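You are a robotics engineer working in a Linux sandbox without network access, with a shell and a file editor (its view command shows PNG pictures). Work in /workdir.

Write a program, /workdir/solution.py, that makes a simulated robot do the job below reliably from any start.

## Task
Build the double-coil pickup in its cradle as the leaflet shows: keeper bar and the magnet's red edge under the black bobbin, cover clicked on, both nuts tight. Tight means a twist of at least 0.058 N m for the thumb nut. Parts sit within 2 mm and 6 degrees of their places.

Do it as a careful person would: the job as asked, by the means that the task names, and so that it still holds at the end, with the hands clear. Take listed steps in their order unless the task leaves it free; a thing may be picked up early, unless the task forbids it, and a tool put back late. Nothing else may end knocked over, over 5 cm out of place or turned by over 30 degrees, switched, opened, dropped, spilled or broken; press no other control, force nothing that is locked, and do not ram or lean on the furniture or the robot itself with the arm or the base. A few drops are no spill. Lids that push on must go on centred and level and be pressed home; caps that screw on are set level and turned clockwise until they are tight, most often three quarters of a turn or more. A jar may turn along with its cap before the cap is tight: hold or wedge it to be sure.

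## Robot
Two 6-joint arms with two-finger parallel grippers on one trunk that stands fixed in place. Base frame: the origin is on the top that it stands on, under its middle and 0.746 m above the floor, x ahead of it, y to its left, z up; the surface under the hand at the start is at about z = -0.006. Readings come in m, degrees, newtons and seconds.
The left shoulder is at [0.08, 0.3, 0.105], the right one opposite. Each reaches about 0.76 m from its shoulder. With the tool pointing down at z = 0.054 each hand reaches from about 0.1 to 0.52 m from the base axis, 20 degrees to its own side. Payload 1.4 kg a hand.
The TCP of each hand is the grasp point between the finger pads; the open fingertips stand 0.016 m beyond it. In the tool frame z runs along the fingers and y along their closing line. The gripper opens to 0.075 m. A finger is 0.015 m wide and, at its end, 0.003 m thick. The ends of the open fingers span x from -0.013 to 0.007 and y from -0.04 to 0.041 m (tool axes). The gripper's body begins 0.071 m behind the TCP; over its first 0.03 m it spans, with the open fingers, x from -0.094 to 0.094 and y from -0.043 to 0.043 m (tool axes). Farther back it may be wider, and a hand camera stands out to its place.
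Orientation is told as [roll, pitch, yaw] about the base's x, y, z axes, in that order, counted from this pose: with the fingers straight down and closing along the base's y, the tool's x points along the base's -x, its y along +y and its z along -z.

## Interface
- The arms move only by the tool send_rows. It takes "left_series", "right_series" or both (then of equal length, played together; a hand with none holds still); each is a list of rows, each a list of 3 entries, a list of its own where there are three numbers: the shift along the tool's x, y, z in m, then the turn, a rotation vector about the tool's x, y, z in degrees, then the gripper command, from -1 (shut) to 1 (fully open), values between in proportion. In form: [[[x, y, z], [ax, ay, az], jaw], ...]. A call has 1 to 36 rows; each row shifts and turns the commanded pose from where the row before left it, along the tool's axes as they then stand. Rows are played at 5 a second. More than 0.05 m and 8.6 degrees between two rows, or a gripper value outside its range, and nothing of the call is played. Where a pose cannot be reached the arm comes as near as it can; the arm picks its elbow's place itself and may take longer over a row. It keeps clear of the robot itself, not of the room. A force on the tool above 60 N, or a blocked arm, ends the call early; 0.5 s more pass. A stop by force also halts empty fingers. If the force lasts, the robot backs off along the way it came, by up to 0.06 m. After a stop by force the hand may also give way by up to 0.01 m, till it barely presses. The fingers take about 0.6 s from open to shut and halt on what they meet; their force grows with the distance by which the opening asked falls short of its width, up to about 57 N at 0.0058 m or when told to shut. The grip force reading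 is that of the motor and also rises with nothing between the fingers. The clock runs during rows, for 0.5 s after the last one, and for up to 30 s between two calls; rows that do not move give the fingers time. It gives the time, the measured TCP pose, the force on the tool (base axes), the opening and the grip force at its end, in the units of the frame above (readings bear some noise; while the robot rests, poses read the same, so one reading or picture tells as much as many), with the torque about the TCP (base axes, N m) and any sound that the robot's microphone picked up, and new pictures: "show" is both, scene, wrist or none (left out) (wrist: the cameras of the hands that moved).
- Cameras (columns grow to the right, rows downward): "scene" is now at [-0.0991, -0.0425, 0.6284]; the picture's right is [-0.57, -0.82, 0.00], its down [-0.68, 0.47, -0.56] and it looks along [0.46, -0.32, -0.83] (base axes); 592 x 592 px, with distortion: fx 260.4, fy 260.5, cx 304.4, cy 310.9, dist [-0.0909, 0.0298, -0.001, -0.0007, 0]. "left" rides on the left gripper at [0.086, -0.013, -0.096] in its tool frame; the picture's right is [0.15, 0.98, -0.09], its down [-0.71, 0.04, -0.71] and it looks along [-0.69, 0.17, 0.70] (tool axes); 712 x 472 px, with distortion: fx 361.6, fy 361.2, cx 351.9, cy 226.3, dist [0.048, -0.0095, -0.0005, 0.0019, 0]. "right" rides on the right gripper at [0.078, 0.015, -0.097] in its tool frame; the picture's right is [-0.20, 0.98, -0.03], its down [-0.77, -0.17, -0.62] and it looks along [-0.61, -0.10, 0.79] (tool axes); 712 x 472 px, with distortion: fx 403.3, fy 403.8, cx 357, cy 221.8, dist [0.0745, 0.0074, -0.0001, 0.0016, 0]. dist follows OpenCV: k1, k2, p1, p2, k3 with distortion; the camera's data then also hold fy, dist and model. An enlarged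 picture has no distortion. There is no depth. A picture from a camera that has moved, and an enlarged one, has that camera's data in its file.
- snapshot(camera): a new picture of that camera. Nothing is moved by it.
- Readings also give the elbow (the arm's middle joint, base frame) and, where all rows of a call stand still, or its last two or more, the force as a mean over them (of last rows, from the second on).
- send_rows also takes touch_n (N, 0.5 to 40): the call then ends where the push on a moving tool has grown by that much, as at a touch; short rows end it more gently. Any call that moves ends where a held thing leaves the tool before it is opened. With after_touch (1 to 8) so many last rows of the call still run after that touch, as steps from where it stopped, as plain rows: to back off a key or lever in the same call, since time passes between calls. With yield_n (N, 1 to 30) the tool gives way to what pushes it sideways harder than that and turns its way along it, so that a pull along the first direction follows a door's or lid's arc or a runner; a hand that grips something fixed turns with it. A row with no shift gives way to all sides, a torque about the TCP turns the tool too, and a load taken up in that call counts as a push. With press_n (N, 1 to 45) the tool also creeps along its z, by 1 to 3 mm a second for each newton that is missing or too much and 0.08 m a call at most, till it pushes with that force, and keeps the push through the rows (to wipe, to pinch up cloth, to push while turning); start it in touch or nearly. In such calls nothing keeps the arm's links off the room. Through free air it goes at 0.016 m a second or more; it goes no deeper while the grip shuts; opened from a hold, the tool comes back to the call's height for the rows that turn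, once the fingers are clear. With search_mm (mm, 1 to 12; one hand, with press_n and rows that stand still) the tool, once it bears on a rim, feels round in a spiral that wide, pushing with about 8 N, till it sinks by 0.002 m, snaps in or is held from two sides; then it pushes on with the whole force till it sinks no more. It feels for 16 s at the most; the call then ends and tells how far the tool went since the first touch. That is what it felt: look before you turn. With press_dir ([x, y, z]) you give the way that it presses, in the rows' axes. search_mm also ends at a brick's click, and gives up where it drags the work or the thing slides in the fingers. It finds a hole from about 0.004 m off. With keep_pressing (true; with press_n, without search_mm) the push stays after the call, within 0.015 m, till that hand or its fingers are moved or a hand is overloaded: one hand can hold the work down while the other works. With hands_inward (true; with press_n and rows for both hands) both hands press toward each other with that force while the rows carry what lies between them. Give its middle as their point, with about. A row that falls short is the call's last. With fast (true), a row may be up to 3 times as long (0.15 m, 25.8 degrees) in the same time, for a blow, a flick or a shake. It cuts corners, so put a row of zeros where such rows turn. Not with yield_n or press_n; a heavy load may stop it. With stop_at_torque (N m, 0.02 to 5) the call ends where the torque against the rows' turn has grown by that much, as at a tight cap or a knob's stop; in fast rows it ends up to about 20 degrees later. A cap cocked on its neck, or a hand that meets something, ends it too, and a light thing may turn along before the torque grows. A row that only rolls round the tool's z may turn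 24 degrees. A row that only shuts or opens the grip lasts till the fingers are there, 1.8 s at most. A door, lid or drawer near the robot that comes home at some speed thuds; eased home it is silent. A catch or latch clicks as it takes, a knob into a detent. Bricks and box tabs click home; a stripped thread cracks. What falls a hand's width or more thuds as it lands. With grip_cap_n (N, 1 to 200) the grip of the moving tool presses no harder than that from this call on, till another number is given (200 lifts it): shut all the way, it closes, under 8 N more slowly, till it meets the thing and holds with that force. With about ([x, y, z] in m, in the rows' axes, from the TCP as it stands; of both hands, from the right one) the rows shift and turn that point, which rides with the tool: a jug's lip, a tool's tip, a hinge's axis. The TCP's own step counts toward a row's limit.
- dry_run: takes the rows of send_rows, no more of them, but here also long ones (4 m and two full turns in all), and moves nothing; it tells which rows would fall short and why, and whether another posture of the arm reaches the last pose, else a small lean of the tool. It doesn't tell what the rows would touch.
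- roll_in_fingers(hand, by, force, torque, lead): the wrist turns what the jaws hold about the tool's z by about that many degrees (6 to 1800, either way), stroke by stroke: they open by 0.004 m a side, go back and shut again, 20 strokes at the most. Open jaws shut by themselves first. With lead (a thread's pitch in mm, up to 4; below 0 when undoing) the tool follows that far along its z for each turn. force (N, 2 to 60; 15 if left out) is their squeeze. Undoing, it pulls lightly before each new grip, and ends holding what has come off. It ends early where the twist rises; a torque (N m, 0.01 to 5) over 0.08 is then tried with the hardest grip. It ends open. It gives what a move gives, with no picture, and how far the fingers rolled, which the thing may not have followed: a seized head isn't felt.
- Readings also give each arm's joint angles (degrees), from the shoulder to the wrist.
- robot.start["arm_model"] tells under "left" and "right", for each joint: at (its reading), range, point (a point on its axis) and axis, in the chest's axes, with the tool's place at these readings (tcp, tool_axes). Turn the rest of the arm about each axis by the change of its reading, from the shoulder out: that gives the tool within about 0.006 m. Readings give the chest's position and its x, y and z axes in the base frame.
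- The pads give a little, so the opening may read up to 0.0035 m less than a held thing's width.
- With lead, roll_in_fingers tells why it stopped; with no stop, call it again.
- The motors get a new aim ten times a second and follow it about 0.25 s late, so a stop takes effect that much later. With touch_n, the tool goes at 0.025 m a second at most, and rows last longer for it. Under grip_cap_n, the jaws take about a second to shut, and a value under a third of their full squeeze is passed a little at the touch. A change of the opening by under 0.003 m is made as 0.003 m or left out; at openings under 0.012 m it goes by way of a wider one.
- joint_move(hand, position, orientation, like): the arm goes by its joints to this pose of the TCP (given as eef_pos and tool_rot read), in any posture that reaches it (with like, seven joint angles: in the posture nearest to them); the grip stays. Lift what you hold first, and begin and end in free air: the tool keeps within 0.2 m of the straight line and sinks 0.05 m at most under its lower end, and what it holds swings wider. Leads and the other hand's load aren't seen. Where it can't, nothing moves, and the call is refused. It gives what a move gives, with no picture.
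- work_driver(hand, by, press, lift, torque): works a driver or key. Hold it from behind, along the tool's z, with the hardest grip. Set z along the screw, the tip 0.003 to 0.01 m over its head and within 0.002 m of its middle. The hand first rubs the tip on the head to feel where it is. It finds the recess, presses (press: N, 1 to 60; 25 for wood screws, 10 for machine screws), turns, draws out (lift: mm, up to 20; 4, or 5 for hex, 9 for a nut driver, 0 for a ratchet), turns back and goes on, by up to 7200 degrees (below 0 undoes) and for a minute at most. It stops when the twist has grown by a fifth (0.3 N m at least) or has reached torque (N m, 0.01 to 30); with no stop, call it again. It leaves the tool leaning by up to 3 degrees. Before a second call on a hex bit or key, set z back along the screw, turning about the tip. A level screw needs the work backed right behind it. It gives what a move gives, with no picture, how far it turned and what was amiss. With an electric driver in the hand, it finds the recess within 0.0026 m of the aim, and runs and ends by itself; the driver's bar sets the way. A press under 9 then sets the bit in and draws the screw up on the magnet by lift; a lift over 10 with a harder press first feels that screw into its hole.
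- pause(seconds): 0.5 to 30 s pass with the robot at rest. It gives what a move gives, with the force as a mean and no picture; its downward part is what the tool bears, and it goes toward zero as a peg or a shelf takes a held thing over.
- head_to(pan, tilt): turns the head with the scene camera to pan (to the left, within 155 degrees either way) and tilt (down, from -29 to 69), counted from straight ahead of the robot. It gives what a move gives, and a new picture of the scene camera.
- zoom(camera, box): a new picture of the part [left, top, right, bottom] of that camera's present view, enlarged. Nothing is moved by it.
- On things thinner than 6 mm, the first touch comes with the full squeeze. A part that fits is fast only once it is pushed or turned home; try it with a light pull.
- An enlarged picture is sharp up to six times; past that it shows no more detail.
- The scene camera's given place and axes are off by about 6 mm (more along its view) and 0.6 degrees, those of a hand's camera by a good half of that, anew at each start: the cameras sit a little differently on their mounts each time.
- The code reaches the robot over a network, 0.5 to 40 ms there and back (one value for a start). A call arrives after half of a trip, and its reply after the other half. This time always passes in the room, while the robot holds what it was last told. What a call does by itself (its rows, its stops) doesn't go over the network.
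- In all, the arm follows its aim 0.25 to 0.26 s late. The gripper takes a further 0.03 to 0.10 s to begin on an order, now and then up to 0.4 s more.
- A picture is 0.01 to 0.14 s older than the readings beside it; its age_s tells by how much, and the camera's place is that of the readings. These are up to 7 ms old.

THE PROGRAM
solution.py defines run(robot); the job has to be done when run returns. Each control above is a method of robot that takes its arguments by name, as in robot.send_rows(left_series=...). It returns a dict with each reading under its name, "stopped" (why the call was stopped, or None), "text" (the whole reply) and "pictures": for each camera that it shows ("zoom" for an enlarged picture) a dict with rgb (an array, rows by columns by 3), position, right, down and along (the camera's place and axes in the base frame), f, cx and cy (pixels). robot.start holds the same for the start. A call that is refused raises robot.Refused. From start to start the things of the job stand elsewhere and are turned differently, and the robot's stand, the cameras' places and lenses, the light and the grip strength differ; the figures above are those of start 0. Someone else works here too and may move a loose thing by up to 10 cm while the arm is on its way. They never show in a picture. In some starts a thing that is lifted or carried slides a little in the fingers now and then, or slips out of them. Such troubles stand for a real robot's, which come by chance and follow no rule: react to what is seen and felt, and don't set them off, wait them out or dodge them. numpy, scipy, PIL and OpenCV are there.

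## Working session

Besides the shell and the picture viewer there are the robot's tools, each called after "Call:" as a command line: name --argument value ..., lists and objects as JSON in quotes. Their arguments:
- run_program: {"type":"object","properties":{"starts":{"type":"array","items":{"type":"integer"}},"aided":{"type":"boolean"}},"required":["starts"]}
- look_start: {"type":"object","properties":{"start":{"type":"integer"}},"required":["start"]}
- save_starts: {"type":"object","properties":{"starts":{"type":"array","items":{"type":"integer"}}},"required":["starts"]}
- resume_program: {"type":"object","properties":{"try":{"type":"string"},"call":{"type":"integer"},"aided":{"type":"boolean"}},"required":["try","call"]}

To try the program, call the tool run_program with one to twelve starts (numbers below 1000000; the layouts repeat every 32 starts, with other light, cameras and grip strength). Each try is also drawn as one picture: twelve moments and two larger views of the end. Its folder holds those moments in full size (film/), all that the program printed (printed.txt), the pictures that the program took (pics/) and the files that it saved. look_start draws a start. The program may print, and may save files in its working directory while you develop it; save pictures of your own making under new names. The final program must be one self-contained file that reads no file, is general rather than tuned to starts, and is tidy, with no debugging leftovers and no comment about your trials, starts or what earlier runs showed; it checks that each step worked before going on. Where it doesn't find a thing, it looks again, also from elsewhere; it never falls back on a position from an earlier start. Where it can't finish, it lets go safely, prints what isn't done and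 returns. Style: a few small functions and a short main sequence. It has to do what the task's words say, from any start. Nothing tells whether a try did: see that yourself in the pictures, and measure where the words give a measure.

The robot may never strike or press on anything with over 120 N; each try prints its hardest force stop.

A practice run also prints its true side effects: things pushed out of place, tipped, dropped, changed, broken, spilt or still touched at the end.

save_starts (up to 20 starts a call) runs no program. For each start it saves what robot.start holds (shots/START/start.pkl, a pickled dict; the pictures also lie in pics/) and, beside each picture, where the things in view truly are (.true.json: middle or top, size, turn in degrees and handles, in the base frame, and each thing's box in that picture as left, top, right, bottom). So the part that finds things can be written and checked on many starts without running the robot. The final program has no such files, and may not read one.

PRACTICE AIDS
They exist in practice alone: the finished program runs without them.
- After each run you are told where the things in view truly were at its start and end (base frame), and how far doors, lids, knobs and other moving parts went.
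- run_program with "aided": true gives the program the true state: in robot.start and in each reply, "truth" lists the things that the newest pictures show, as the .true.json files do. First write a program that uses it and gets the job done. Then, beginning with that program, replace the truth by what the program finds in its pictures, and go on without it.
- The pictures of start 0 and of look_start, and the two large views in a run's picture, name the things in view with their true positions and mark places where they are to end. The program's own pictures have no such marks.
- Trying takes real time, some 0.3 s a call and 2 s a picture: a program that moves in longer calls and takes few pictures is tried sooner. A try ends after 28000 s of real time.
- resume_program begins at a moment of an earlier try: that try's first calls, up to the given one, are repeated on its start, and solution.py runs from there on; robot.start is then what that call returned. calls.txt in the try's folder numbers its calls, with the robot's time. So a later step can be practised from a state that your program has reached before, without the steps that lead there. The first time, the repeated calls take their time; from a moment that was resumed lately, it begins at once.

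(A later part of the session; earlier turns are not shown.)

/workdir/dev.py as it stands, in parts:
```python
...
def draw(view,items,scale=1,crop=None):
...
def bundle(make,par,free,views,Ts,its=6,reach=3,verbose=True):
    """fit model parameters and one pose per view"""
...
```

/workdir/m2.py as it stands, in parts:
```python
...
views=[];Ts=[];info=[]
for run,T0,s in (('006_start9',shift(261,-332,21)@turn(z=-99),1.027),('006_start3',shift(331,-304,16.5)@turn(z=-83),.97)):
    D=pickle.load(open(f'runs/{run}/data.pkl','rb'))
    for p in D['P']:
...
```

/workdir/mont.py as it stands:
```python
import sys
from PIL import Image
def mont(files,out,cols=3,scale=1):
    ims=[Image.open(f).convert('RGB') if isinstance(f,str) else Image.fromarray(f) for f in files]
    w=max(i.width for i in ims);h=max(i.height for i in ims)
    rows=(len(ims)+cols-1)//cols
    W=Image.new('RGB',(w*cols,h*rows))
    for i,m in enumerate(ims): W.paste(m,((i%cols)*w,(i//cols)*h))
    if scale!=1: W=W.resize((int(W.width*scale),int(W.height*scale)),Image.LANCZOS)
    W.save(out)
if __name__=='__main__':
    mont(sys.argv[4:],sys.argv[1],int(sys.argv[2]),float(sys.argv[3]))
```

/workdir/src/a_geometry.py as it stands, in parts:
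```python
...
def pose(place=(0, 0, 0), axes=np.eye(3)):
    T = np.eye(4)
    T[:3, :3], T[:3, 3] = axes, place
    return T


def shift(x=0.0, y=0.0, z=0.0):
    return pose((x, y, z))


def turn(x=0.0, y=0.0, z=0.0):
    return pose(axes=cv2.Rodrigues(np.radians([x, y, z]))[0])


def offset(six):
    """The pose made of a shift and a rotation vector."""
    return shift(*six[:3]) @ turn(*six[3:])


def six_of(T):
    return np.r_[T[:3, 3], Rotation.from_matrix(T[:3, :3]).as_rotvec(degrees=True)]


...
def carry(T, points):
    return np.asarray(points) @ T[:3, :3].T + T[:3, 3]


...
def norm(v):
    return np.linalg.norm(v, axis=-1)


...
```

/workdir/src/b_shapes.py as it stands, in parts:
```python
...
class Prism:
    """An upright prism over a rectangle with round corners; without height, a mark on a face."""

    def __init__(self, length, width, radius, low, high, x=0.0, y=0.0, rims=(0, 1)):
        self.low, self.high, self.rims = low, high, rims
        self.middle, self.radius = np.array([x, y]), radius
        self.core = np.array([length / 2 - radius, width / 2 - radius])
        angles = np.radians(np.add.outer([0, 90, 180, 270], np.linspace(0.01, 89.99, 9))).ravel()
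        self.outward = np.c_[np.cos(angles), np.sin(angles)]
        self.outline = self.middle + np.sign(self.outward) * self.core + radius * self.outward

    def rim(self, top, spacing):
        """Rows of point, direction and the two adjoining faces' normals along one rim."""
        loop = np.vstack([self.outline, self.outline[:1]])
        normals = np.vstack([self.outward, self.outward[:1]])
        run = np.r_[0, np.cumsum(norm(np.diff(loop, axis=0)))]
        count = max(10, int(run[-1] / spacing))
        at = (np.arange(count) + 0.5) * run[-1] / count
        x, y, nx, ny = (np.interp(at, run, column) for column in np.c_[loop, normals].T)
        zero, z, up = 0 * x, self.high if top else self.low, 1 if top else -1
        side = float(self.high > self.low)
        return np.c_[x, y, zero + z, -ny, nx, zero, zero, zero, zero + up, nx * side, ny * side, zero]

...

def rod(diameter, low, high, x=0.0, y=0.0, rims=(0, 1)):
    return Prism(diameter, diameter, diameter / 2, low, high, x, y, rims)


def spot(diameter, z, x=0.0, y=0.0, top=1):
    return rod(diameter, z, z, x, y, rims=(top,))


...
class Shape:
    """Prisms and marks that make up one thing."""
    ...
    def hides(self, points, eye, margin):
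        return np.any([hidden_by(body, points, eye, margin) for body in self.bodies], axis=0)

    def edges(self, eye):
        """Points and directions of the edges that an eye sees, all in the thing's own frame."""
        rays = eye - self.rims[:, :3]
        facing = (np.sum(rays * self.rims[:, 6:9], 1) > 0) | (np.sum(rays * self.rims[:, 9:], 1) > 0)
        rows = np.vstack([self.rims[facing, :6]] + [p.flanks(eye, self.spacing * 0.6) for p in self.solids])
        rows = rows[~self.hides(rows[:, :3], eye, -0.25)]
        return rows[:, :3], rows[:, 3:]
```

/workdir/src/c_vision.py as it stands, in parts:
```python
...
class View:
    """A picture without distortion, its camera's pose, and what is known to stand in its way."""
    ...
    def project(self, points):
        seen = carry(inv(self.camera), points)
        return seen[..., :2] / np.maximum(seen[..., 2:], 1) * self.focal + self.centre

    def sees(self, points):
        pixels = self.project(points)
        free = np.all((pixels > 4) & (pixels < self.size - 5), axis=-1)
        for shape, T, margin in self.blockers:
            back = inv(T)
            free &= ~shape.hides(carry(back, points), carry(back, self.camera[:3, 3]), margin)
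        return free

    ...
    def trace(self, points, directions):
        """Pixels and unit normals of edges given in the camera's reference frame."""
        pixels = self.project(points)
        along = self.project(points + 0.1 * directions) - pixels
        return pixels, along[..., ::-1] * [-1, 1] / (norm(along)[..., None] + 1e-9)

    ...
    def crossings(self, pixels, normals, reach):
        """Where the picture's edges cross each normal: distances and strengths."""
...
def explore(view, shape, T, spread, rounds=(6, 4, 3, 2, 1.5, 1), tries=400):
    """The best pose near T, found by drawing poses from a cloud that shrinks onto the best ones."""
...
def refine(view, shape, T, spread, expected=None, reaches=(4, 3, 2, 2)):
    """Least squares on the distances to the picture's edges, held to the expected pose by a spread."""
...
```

View /workdir/tmp/a.png

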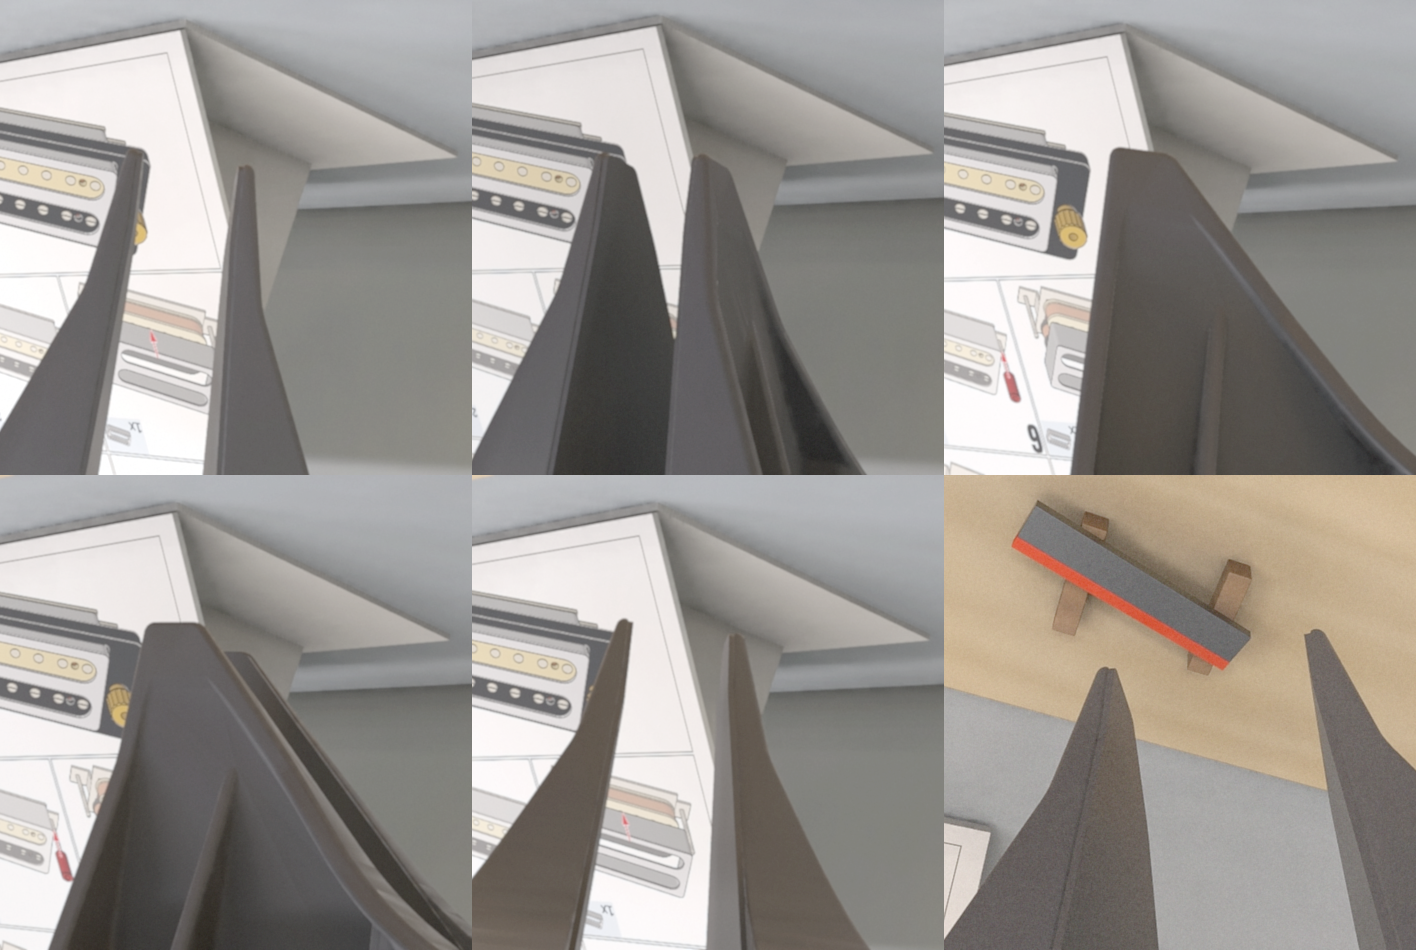

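```bash
cd /workdir && python3 - <<'EOF'
import re
s=open('src/b_shapes.py').read()
s=s.replace("def __init__(self, length, width, radius, low, high, x=0.0, y=0.0, rims=(0, 1)):\n        self.low, self.high, self.rims = low, high, rims","def __init__(self, length, width, radius, low, high, x=0.0, y=0.0, rims=(0, 1), bevel=0.0):\n        self.low, self.high, self.rims, self.bevel = low, high, rims, bevel")
s=s.replace('''"""Rows of point, direction and the two adjoining faces' normals along one rim."""''','''"""Rows of point, direction, the two adjoining faces' normals and the bevel along one rim."""''')
s=s.replace("nx * side, ny * side, zero]","nx * side, ny * side, zero,\n                     zero + self.bevel]")
s=s.replace("def rod(diameter, low, high, x=0.0, y=0.0, rims=(0, 1)):\n    return Prism(diameter, diameter, diameter / 2, low, high, x, y, rims)","def rod(diameter, low, high, x=0.0, y=0.0, **details):\n    return Prism(diameter, diameter, diameter / 2, low, high, x, y, **details)")
s=s.replace('''        facing = (np.sum(rays * self.rims[:, 6:9], 1) > 0) | (np.sum(rays * self.rims[:, 9:], 1) > 0)
        rows = np.vstack([self.rims[facing, :6]] + [p.flanks(eye, self.spacing * 0.6) for p in self.solids])
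        rows = rows[~self.hides(rows[:, :3], eye, -0.25)]
        return rows[:, :3], rows[:, 3:]
''','''        face, side, bevel = self.rims[:, 6:9], self.rims[:, 9:12], self.rims[:, 12:]
        on_face, on_side = (np.sum(rays * n, 1, keepdims=True) for n in (face, side))
        crest = np.where((on_face > 0) & (on_side > 0), face + side, np.abs(on_side) * face + np.abs(on_face) * side)
        inset = bevel * (crest / (norm(crest)[:, None] + 1e-9) - face - side)
        rims = np.c_[self.rims[:, :6], inset][np.maximum(on_face, on_side)[:, 0] > 0]
        flanks = np.vstack([p.flanks(eye, self.spacing * 0.6) for p in self.solids])
        rows = np.vstack([rims, np.c_[flanks, 0 * flanks[:, :3]]])
        rows = rows[~self.hides(rows[:, :3], eye, -0.25)]
        return rows[:, :3] + rows[:, 6:], rows[:, 3:6]
''')
open('src/b_shapes.py','w').write(s)
EOF
cat > m3.py <<'EOF'
from dev import *
class Fg:
    def __init__(s,g,w): s.g=g;s.w=w
    def edges(s,eye):
        g=s.g;P=[];D=[]
        for sg in (-1,1):
            y=s.w/2+g['y0'];L=[]
            L+=[((7,y+g['t0'],14),(7,y+g['t1'],-6),20),((7,y+g['t2'],-10),(7,y+g['t3'],-22),10),((7-g['c'],y+.6,16-g['c']),(7-g['c'],y+2.2,16-g['c']),5)]
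            if sg*eye[1]<y-2: L+=[((5,y,16),(-.5,y,16),7),((g['b0'],y,14),(g['b1'],y,-12),24)]
            elif sg*eye[1]>y+1: L+=[((7,y,14),(7,y,-15),20)]
            for a,b,n in L:
                a=np.array(a)*[1,sg,1];b=np.array(b)*[1,sg,1];P.append(np.linspace(a,b,n));D.append(np.tile((b-a)/norm(b-a),(n,1)))
        return np.vstack(P),np.vstack(D)
g=dict(y0=0,t0=3,t1=5.5,t2=6.6,t3=11,c=.4,b0=-3.3,b1=-20)
views=[];Ts=[];W=[]
for run in ('007_start9','006_start9','006_start3'):
    D=pickle.load(open(f'runs/{run}/data.pkl','rb'))
    for p in D['P']:
        if p['tag']=='jaw' and p['w']>.02:
            v=View(p['pic']);v.camera=inv(pose(p['p']*1000,p['R']))@v.camera;v.w=p['w']*1000
            T=explore(v,Fg(g,v.w),np.eye(4),np.array([4,4,4,.01,.01,.01]),rounds=(16,12,8,6,4,3,2,1.5,1));views.append(v);Ts.append(T);W.append((run,p.get('who'),v.w))
groups=sorted(set(w[:2] for w in W),key=str);free=list(g)
t=np.array([np.median([T[:3,3] for T,w in zip(Ts,W) if w[:2]==k],0) for k in groups]);t=np.c_[t,0*t]
for reach in (8,6,4,3,3,2,2):
    obs=[]
    for v,w in zip(views,W):
        T=offset(t[groups.index(w[:2])]);P,D=Fg(g,v.w).edges(v.camera[:3,3]);px,n=v.trace(carry(T,P),D);wh,st=v.crossings(px,n,reach);k=(st/(1+(wh/reach)**2)).argmax(1);r=wh[np.arange(len(k)),k]
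        obs.append((px+r[:,None]*n,n,(r<50)&v.sees(carry(T,P))))
    def f(x):
        q=dict(zip(free,x));tt=x[len(free):].reshape(-1,6)
        return np.concatenate([np.sum((v.project(carry(offset(tt[groups.index(w[:2])]),Fg(q,v.w).edges(v.camera[:3,3])[0]))-o[0])*o[1],1)[o[2]] for v,w,o in zip(views,W,obs)]+[tt[:,3:].ravel()/.3])
    s=least_squares(f,np.r_[[g[k] for k in free],t.ravel()],loss='cauchy');g=dict(zip(free,s.x));t=s.x[len(free):].reshape(-1,6)
print({k:round(float(v),2) for k,v in g.items()},np.median(np.abs(s.fun)));print(groups);print(t)
for v,w in zip(views,W):
    F=refine(v,Fg(g,v.w),offset(t[groups.index(w[:2])]),[5,5,5,.01,.01,.01]);print(w,six_of(F.T)[:3],round(F.share,2))
mont([draw(views[i],[(Fg(g,views[i].w),offset(t[groups.index(W[i][:2])]))],1) for i in (1,4)],'tmp/a.png',2)
EOF
python3 m3.py
```

```text
{'y0': -0.06, 't0': 3.18, 't1': 6.76, 't2': 7.35, 't3': 12.24, 'c': -0.04, 'b0': -6.33, 'b1': -26.47} 0.2788827164442525
[('006_start3', None), ('006_start9', None), ('007_start9', 'left'), ('007_start9', 'right')]
[[-1.65 -2.52  1.46 -0.16 -0.06 -0.34]
 [-0.33  4.68 -2.36 -0.29  0.02 -0.36]
 [ 0.2   3.09 -2.33  0.19 -0.1   0.12]
 [-0.7   4.95 -2.39 -0.17  0.16 -0.29]]
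('007_start9', 'right', 74.89999999999999) [-0.71  4.94 -2.36] 0.87
('007_start9', 'right', 52.900000000000006) [-0.69  4.95 -2.41] 0.87
('007_start9', 'right', 29.9) [-0.5   5.02 -2.82] 0.87
('007_start9', 'left', 74.89999999999999) [ 0.19  3.05 -2.32] 0.82
('007_start9', 'left', 52.900000000000006) [ 0.35  3.19 -2.45] 0.86
('007_start9', 'left', 29.9) [ 0.89  2.65 -3.14] 0.82
('006_start9', None, 56.2) [-0.43  4.7  -2.22] 0.95
('006_start9', None, 38.199999999999996) [-0.26  4.64 -2.38] 0.92
('006_start3', None, 56.099999999999994) [-1.87 -2.59  1.67] 0.89
('006_start3', None, 38.0) [-1.47 -2.48  1.32] 0.9
```

View /workdir/tmp/a.png

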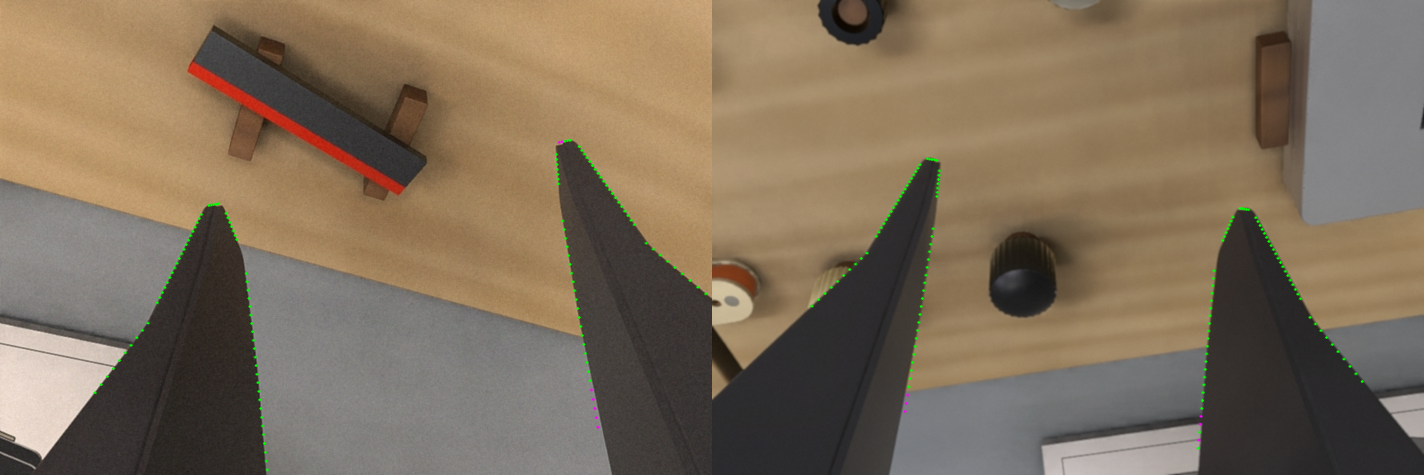

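```bash
cd /workdir && cat > m4.py <<'EOF'
from dev import *
def bar(g): return Shape([Prism(62,g['w'],.6,0,g['h'],bevel=.3)]+[spot(g['d'],g['h'],a*g['x']) for a in (-1,1)],1)
def mag(g): return Shape([Prism(60,g['w'],.2,0,g['h']),Prism(60,g['r'],.01,g['h'],g['h'],y=g['w']/2-g['r']/2,rims=(1,))],1)
def bob(g): return Shape([Prism(67.5,g['w'],g['w']/2-.01,0,g['f']),Prism(67.5,g['w'],g['w']/2-.01,g['h']-g['f'],g['h'])]+[spot(g['d'],g['h'],a*g['x']) for a in (-1,1)]+[spot(g['sd'],g['h']+g['sz'],a*g['p']) for a in (-2.5,-1.5,-.5,.5,1.5,2.5)]+[Prism(65.5,16,7.9,1,g['h']-1,rims=())],1)
def ring(g): return Shape([Prism(100,g['w'],g['r'],0,g['h'],bevel=g['b']),Prism(g['il'],g['iw'],g['ir'],g['h'],g['h'],rims=(1,))]+[spot(g['d'],g['h'],a*g['x']) for a in (-1,1)],1)
def cover(g): return Shape([Prism(70.7,g['w'],g['r'],0,g['h'],bevel=g['b'])]+[Prism(g['il'],g['iw'],g['iw']/2-.01,g['h'],g['h'],y=a*g['y'],rims=(1,)) for a in (-1,1)],1)
def sleeve(g): return Shape([rod(g['D'],0,15,bevel=.3),spot(g['d'],15),rod(g['pd'],-7,0,rims=(0,))],.6)
def nut(g): return Shape([rod(12,g['z'],g['h'],bevel=.5),spot(g['d'],g['h']),rod(g['nd'],0,g['z'],rims=(0,)),rod(g['pd'],-7,0,rims=(0,))],.6)
M={'maple spacer':(bar,dict(w=5.4,h=3.2,d=3.6,x=22)),'steel keeper bar':(bar,dict(w=5.4,h=3.2,d=3.6,x=22)),'bar magnet':(mag,dict(w=12,h=3.2,r=3)),
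'cream bobbin':(bob,dict(w=17.8,h=11.5,f=1.2,d=3.6,x=22,sd=4.8,sz=0.01,p=10.5)),'black bobbin':(bob,dict(w=17.8,h=11.5,f=1.2,d=3.6,x=22,sd=5,sz=0.01,p=10.5)),
'mounting ring':(ring,dict(w=50,r=3,h=5,b=.6,il=73,iw=42,ir=2,d=4,x=42.6)),'pickup cover':(cover,dict(w=40,r=2,h=16.2,b=.5,il=60,iw=11,y=9.3)),
'height sleeve':(sleeve,dict(D=7.6,d=4,pd=7)),'thumb nut':(nut,dict(z=3,h=10,d=3.4,nd=8,pd=7))}
ims=[]
DD=[(pickle.load(open(f'runs/{run}/data.pkl','rb')),s) for run,s in (('006_start9',1.027),)]
for n,(mk,g) in M.items():
    views=[];Ts=[]
    for D,s in DD:
        t=list(D['T'][n].values())[0]
        for p in D['P']:
            if p['cam']=='zoom' and p['tag']==n:
                v=View(p['pic']);best=None
                for tl in ({0} if not t['tilt'] else {t['tilt'],-t['tilt']}):
                  for fl in ((0,180) if 'magnet' in n else (0,)):
                   for dx in (-4,0,4):
                    T=shift(*np.array(t['centre'])*1000)@turn(z=t['yaw']+fl-2.5)@turn(x=tl)@shift(y=dx,z=-t['size'][2]*500)
                    T[:3,3]=v.camera[:3,3]+(T[:3,3]-v.camera[:3,3])/s
                    T=explore(v,mk(g),T,np.array([5,3,1.5,1,1,2]),rounds=(12,8,8,6,4,3,2,1.5,1));F=refine(v,mk(g),T,[10,10,10,1,1,5])
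                    if best is None or F.share>best.share:best=F
                views.append(v);Ts.append(best.T)
    print(n);g,Ts=bundle(mk,g,list(g),views,Ts,reach=6,its=4,verbose=False);g,Ts=bundle(mk,g,list(g),views,Ts,reach=3,its=4)
    ims.append(draw(views[1],[(mk(g),Ts[1])],1,(500,380)))
mont(ims,'tmp/a.png',3)
EOF
python3 m4.py; python3 -c "
import json,glob,numpy as np
S={}
for s in range(32):
    t={x['name']:x for c in ('scene','left','right') for x in json.load(open(f'shots/{s}/pics/000_{c}.true.json'))['things']}
    if 'humbucker work board' in t:
        k=t['humbucker work board']['size'][0]/.56;z=t['humbucker work board']['foot_top_z'][0]
        for n,x in t.items():
            if any(w in n for w in ('pickup','bar','spacer','mounting','sleeve','thumb','bobbin','humb')) and 'leaf' not in n: S.setdefault(n,[]).append(np.r_[x['size'],np.array(x['foot_top_z'])-z]*1000/k)
for n,v in S.items(): print(n,len(v),np.mean(v,0).round(2))
"
```

```text
maple spacer
{'w': 5.41, 'h': 3.85, 'd': 3.19, 'x': 21.97} [0.94 0.91 0.78]
steel keeper bar
{'w': 5.72, 'h': 2.85, 'd': 3.47, 'x': 22.05} [0.85 0.92 0.9 ]
bar magnet
{'w': 12.05, 'h': 2.99, 'r': 3.11} [0.94 0.92 0.8 ]
cream bobbin
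{'w': 17.76, 'h': 11.09, 'f': 1.4, 'd': 3.2, 'x': 22.06, 'sd': 4.6, 'sz': 0.33, 'p': 11.03} [0.95 0.96 0.7 ]
black bobbin
{'w': 17.93, 'h': 10.6, 'f': 0.02, 'd': 3.03, 'x': 22.17, 'sd': 4.72, 'sz': 0.91, 'p': 10.98} [0.87 0.93 0.91]
mounting ring
{'w': 49.82, 'r': 3.76, 'h': 4.21, 'b': 0.38, 'il': 72.61, 'iw': 42.02, 'ir': 2.21, 'd': 4.27, 'x': 42.64} [0.85 0.89 0.87]
pickup cover
{'w': 40.05, 'r': 2.52, 'h': 16.01, 'b': 0.14, 'il': 62.06, 'iw': 11.93, 'y': 9.28} [0.9  0.81 0.86]
height sleeve
{'D': 7.72, 'd': 3.59, 'pd': 7.03} [0.84 0.86 0.86]
thumb nut
{'z': 2.15, 'h': 8.38, 'd': 3.6, 'nd': 9.2, 'pd': 7.38} [0.71 0.7  0.65]
maple spacer 13 [62.1   5.18  3.02 21.04 24.36]
steel keeper bar 13 [62.1   5.18  3.02 21.04 24.36]
bar magnet 13 [60.09 12.07  3.02 21.04 24.36]
black bobbin 13 [67.36 17.79 11.52  9.52 27.44]
cream bobbin 13 [67.36 17.79 11.52  8.6  22.96]
mounting ring 13 [99.99 50.11  5.03 21.04 25.99]
pickup cover 13 [70.68 40.06 16.17  8.66 28.76]
pickup base plate 12 [95.07 40.09 28.88 24.09 53.22]
humbucker work board 13 [560.   199.99  30.86   0.    30.93]
height sleeve 1 [ 8.12  7.1  15.22 20.29 35.51]
thumb nut 4 [12.52 11.75  9.97 20.97 30.67]
```

View /workdir/tmp/a.png

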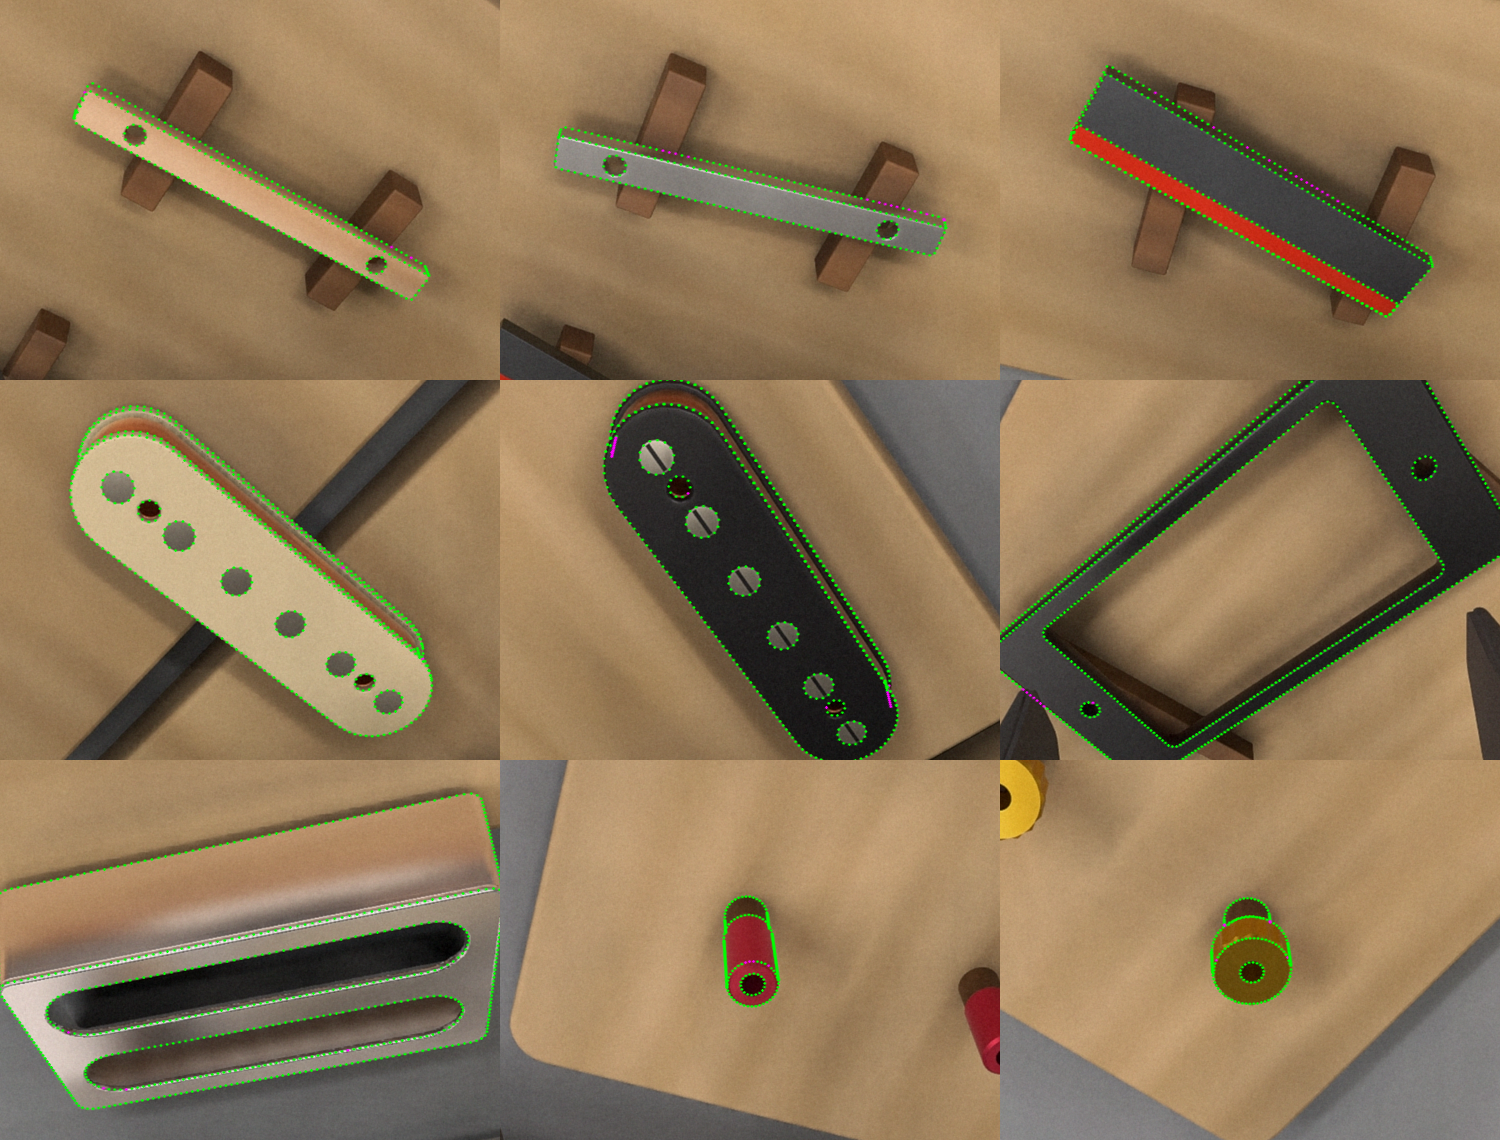

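```bash
cd /workdir
cat > m5.py <<'EOF'
from dev import *
def make(g):
    P=[Prism(g['cl'],g['cw'],g['cr'],-g['ch'],0,bevel=g['cb']),Prism(g['pl'],g['pw'],.3,g['pz']-1.5,g['pz'],rims=(1,),bevel=g['pb']),Prism(95,g['fw'],.3,0,g['fz'],rims=(1,))]
    for a in (-1,1):
        P.append(rod(g['sd'],1.5,g['sh'],a*g['sx'],rims=(1,),bevel=.6))
        for b in (-1,1):
            P.append(rod(g['nd'],g['pz'],g['nh'],a*g['nx'],b*g['ny'],rims=(1,),bevel=.6))
            P.append(Prism(g['bl'],g['bw'],.2,0,g['bh'],a*g['bx'],b*g['by'],rims=(1,)))
    return Shape(P)
g={'cl': 124.19, 'cw': 63.97, 'cr': 1.17, 'ch': 9.8,'cb':1.2,'pb':.2, 'pl': 70.66, 'pw': 39.97, 'pz': 8.6, 'fw': 12.68, 'fz': 1.7, 'sd': 3.01, 'sh': 29.1, 'sx': 42.64, 'nd': 2.28, 'nh': 17.9, 'nx': 22.08, 'ny': 9.33, 'bl': 12.77, 'bw': 6.82, 'bh': 4, 'bx': 43.69, 'by': 10.52}
views=[];Ts=[];info=[]
for run,T0,s in (('006_start9',shift(261,-332,21)@turn(z=-99),1.027),('006_start3',shift(331,-304,16.5)@turn(z=-83),.97)):
    D=pickle.load(open(f'runs/{run}/data.pkl','rb'))
    for p in D['P']:
        if p['tag']=='cradle':
            v=View(p['pic']);T=T0.copy();T[:3,3]=v.camera[:3,3]+(T[:3,3]-v.camera[:3,3])/s
            T=explore(v,make(g),T,np.array([5,5,3,2,2,3]),rounds=(12,8,8,6,4,3,2,1.5,1));F=refine(v,make(g),T,[10]*6)
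            views.append(v);Ts.append(F.T);info.append((run,T0,p,D['model']['right']))
g,Ts=bundle(make,g,list(g),views,Ts,reach=3,its=6)
print('plain vs zoom',np.std([gap(Ts[i],Ts[i+1]) for i in range(0,len(Ts),2)],0),np.mean([gap(Ts[i],Ts[i+1]) for i in range(0,len(Ts),2)],0))
pickle.dump([(i[0],i[1],{k:x for k,x in i[2].items() if k!='pic'},i[3],v.camera,T) for i,v,T in zip(info,views,Ts)],open('tmp/cal.pkl','wb'))
EOF
python3 m5.py
cat > m6.py <<'EOF'
from dev import *
C=pickle.load(open('tmp/cal.pkl','rb'));J=[0,1,3,4,5,6]
def fk(m,q):
    T=np.eye(4);pts=[];ax=[]
    for j,a in zip(J,q):
        p=np.array(m['point'][j])*1000+[0,0,105];w=np.array(m['axis'][j]);pts.append(carry(T,p));ax.append(T[:3,:3]@w)
        T=T@shift(*p)@turn(*w*(a-m['at'][j]))@shift(*-p)
    return T@pose(np.array(m['tcp'])*1000+[0,0,105],np.array(m['tool_axes']).T),np.array(pts),np.array(ax)
for run in ('006_start9','006_start3'):
  c=[x for x in C if x[0]==run and x[2]['cam']=='zoom'];m=c[0][3]
  print('fk err',np.abs([gap(fk(m,x[2]['q'][J])[0],pose(x[2]['p']*1000,x[2]['R'])) for x in c]).max(0))
  for sag in (0.001,1):
    def f(x):
        r=[];B=c[0][1]@shift(*x[:3])@turn(z=x[3]);s=1+x[4]/100
        for _,_,p,_,cam,T in c:
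            q=p['q'][J];F,pts,ax=fk(m,q);tool=pose(p['p']*1000,p['R']);com=(pts[5]*3+F[:3,3])/4
            tq=np.sum(np.cross(com-pts,[0,0,-1])*ax,1)/300
            true=fk(m,q+x[5:11]+np.r_[0,x[17:21],0]*tq)[0]@inv(F)@tool
            rel=inv(cam)@T;rel[:3,3]*=s
            e=gap(B,true@offset(x[11:17])@inv(tool)@cam@rel);r.append(e/[.3,.3,.3,.1,.1,.1])
        return np.r_[np.ravel(r),x[5:11]/3,x[11:14]/4,x[14:17]/.3,x[17:21]/sag]
    s=least_squares(f,np.zeros(21));x=s.x;print(run,'B',x[:4],'s',x[4].round(2),'dq',x[5:11],'mount',x[11:17],'sag',x[17:]);r=s.fun[:6*len(c)].reshape(-1,6)*[.3,.3,.3,.1,.1,.1];print('   rms',r.std(0))
  print(r)
EOF
python3 m6.py
```

```text
{'cl': 124.52, 'cw': 64.37, 'cr': 1.94, 'ch': 8.92, 'cb': 1.14, 'pb': -0.22, 'pl': 70.54, 'pw': 39.88, 'pz': 8.8, 'fw': 12.72, 'fz': 1.9, 'sd': 3.0, 'sh': 29.19, 'sx': 42.61, 'nd': 2.29, 'nh': 18.04, 'nx': 22.06, 'ny': 9.34, 'bl': 12.73, 'bw': 6.83, 'bh': 4.24, 'bx': 43.67, 'by': 10.5} [0.87 0.85 0.85 0.86 0.88 0.83 0.9  0.92 0.86 0.85 0.79 0.82 0.87 0.87 0.74 0.75 0.86 0.86 0.9  0.89 0.88 0.9  0.9  0.91 0.85 0.87 0.91 0.89 0.87 0.85 0.85 0.82 0.87 0.88 0.8  0.83 0.85 0.87 0.79
 0.86 0.74 0.77 0.84 0.8  0.9  0.9  0.86 0.87 0.79 0.85 0.85 0.84]
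plain vs zoom [0.11 0.15 0.23 0.13 0.13 0.05] [ 0.05  0.06 -0.01 -0.02  0.08 -0.01]
fk err [0.35 0.62 0.44 0.08 0.1  0.1 ]
006_start9 B [ 0.89  1.37  6.57 -0.29] s 1.89 dq [-0.   -0.57 -0.38  0.32 -0.69 -2.26] mount [-0.9  -5.11 -1.13 -0.02  0.26 -0.03] sag [-0.  0.  0. -0.]
   rms [0.43 0.45 0.33 0.1  0.19 0.14]
006_start9 B [ 0.79  1.51  2.64 -0.06] s 1.92 dq [-0.   -0.34  0.1  -0.05 -0.7  -2.51] mount [-0.97 -4.91  0.96  0.    0.25 -0.01] sag [-0.23 -0.16  1.62 -0.99]
   rms [0.39 0.37 0.17 0.08 0.09 0.14]
[[ 0.17 -0.32 -0.13 -0.01 -0.14 -0.05]
 [-0.01  0.44  0.11 -0.06 -0.02  0.21]
 [ 0.49  0.46 -0.03  0.03 -0.04  0.21]
 [ 0.24 -0.08  0.07  0.17 -0.05  0.1 ]
 [ 0.21 -0.27 -0.06 -0.08  0.01 -0.08]
 [-0.17  0.41 -0.14  0.04  0.09  0.12]
 [-0.6  -0.64  0.22 -0.12  0.13 -0.12]
 [-0.23 -0.12  0.23 -0.03  0.21 -0.15]
 [-0.93  0.19  0.21  0.06  0.04 -0.06]
 [-0.07 -0.25  0.16  0.07  0.02 -0.17]
 [ 0.15 -0.47 -0.34 -0.07 -0.01 -0.16]
 [ 0.38  0.13 -0.19 -0.08 -0.02 -0.07]
 [ 0.38  0.52 -0.11 -0.1  -0.14  0.23]]
fk err [0.33 0.25 0.36 0.07 0.11 0.11]
006_start3 B [-3.45 -9.18  3.17  0.19] s -3.88 dq [-0.   -0.42  0.85  1.38 -0.72  1.45] mount [ 0.87  2.41 -6.43 -0.29  0.37  0.01] sag [-0.  0.  0. -0.]
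   rms [0.37 0.56 0.33 0.12 0.2  0.13]
006_start3 B [-3.51 -8.74  1.41  0.47] s -3.76 dq [ 0.   -0.36  0.55  1.78 -0.74  1.16] mount [ 1.16  2.6  -3.25 -0.28  0.41  0.01] sag [-0.03 -0.17  2.06  0.77]
   rms [0.37 0.53 0.2  0.07 0.09 0.13]
[[ 0.02 -0.36 -0.01  0.03 -0.09 -0.08]
 [-0.29  0.86  0.18 -0.06 -0.05  0.2 ]
 [ 0.43  0.45 -0.32  0.03 -0.04  0.15]
 [ 0.12  0.22 -0.07  0.07  0.07  0.15]
 [ 0.4  -0.36 -0.44  0.05 -0.03 -0.07]
 [-0.06  0.35 -0.06 -0.08 -0.01  0.07]
 [-0.36 -1.01  0.21 -0.16  0.14 -0.15]
 [-0.09 -0.49  0.09 -0.04  0.18 -0.13]
 [-0.96  0.09  0.15  0.09  0.02  0.03]
 [-0.03 -0.39 -0.13 -0.01  0.02 -0.15]
 [ 0.43 -0.33 -0.04 -0.08 -0.05 -0.17]
 [ 0.21  0.16  0.28 -0.06  0.01 -0.05]
 [ 0.19  0.82  0.16 -0.02 -0.19  0.19]]
```

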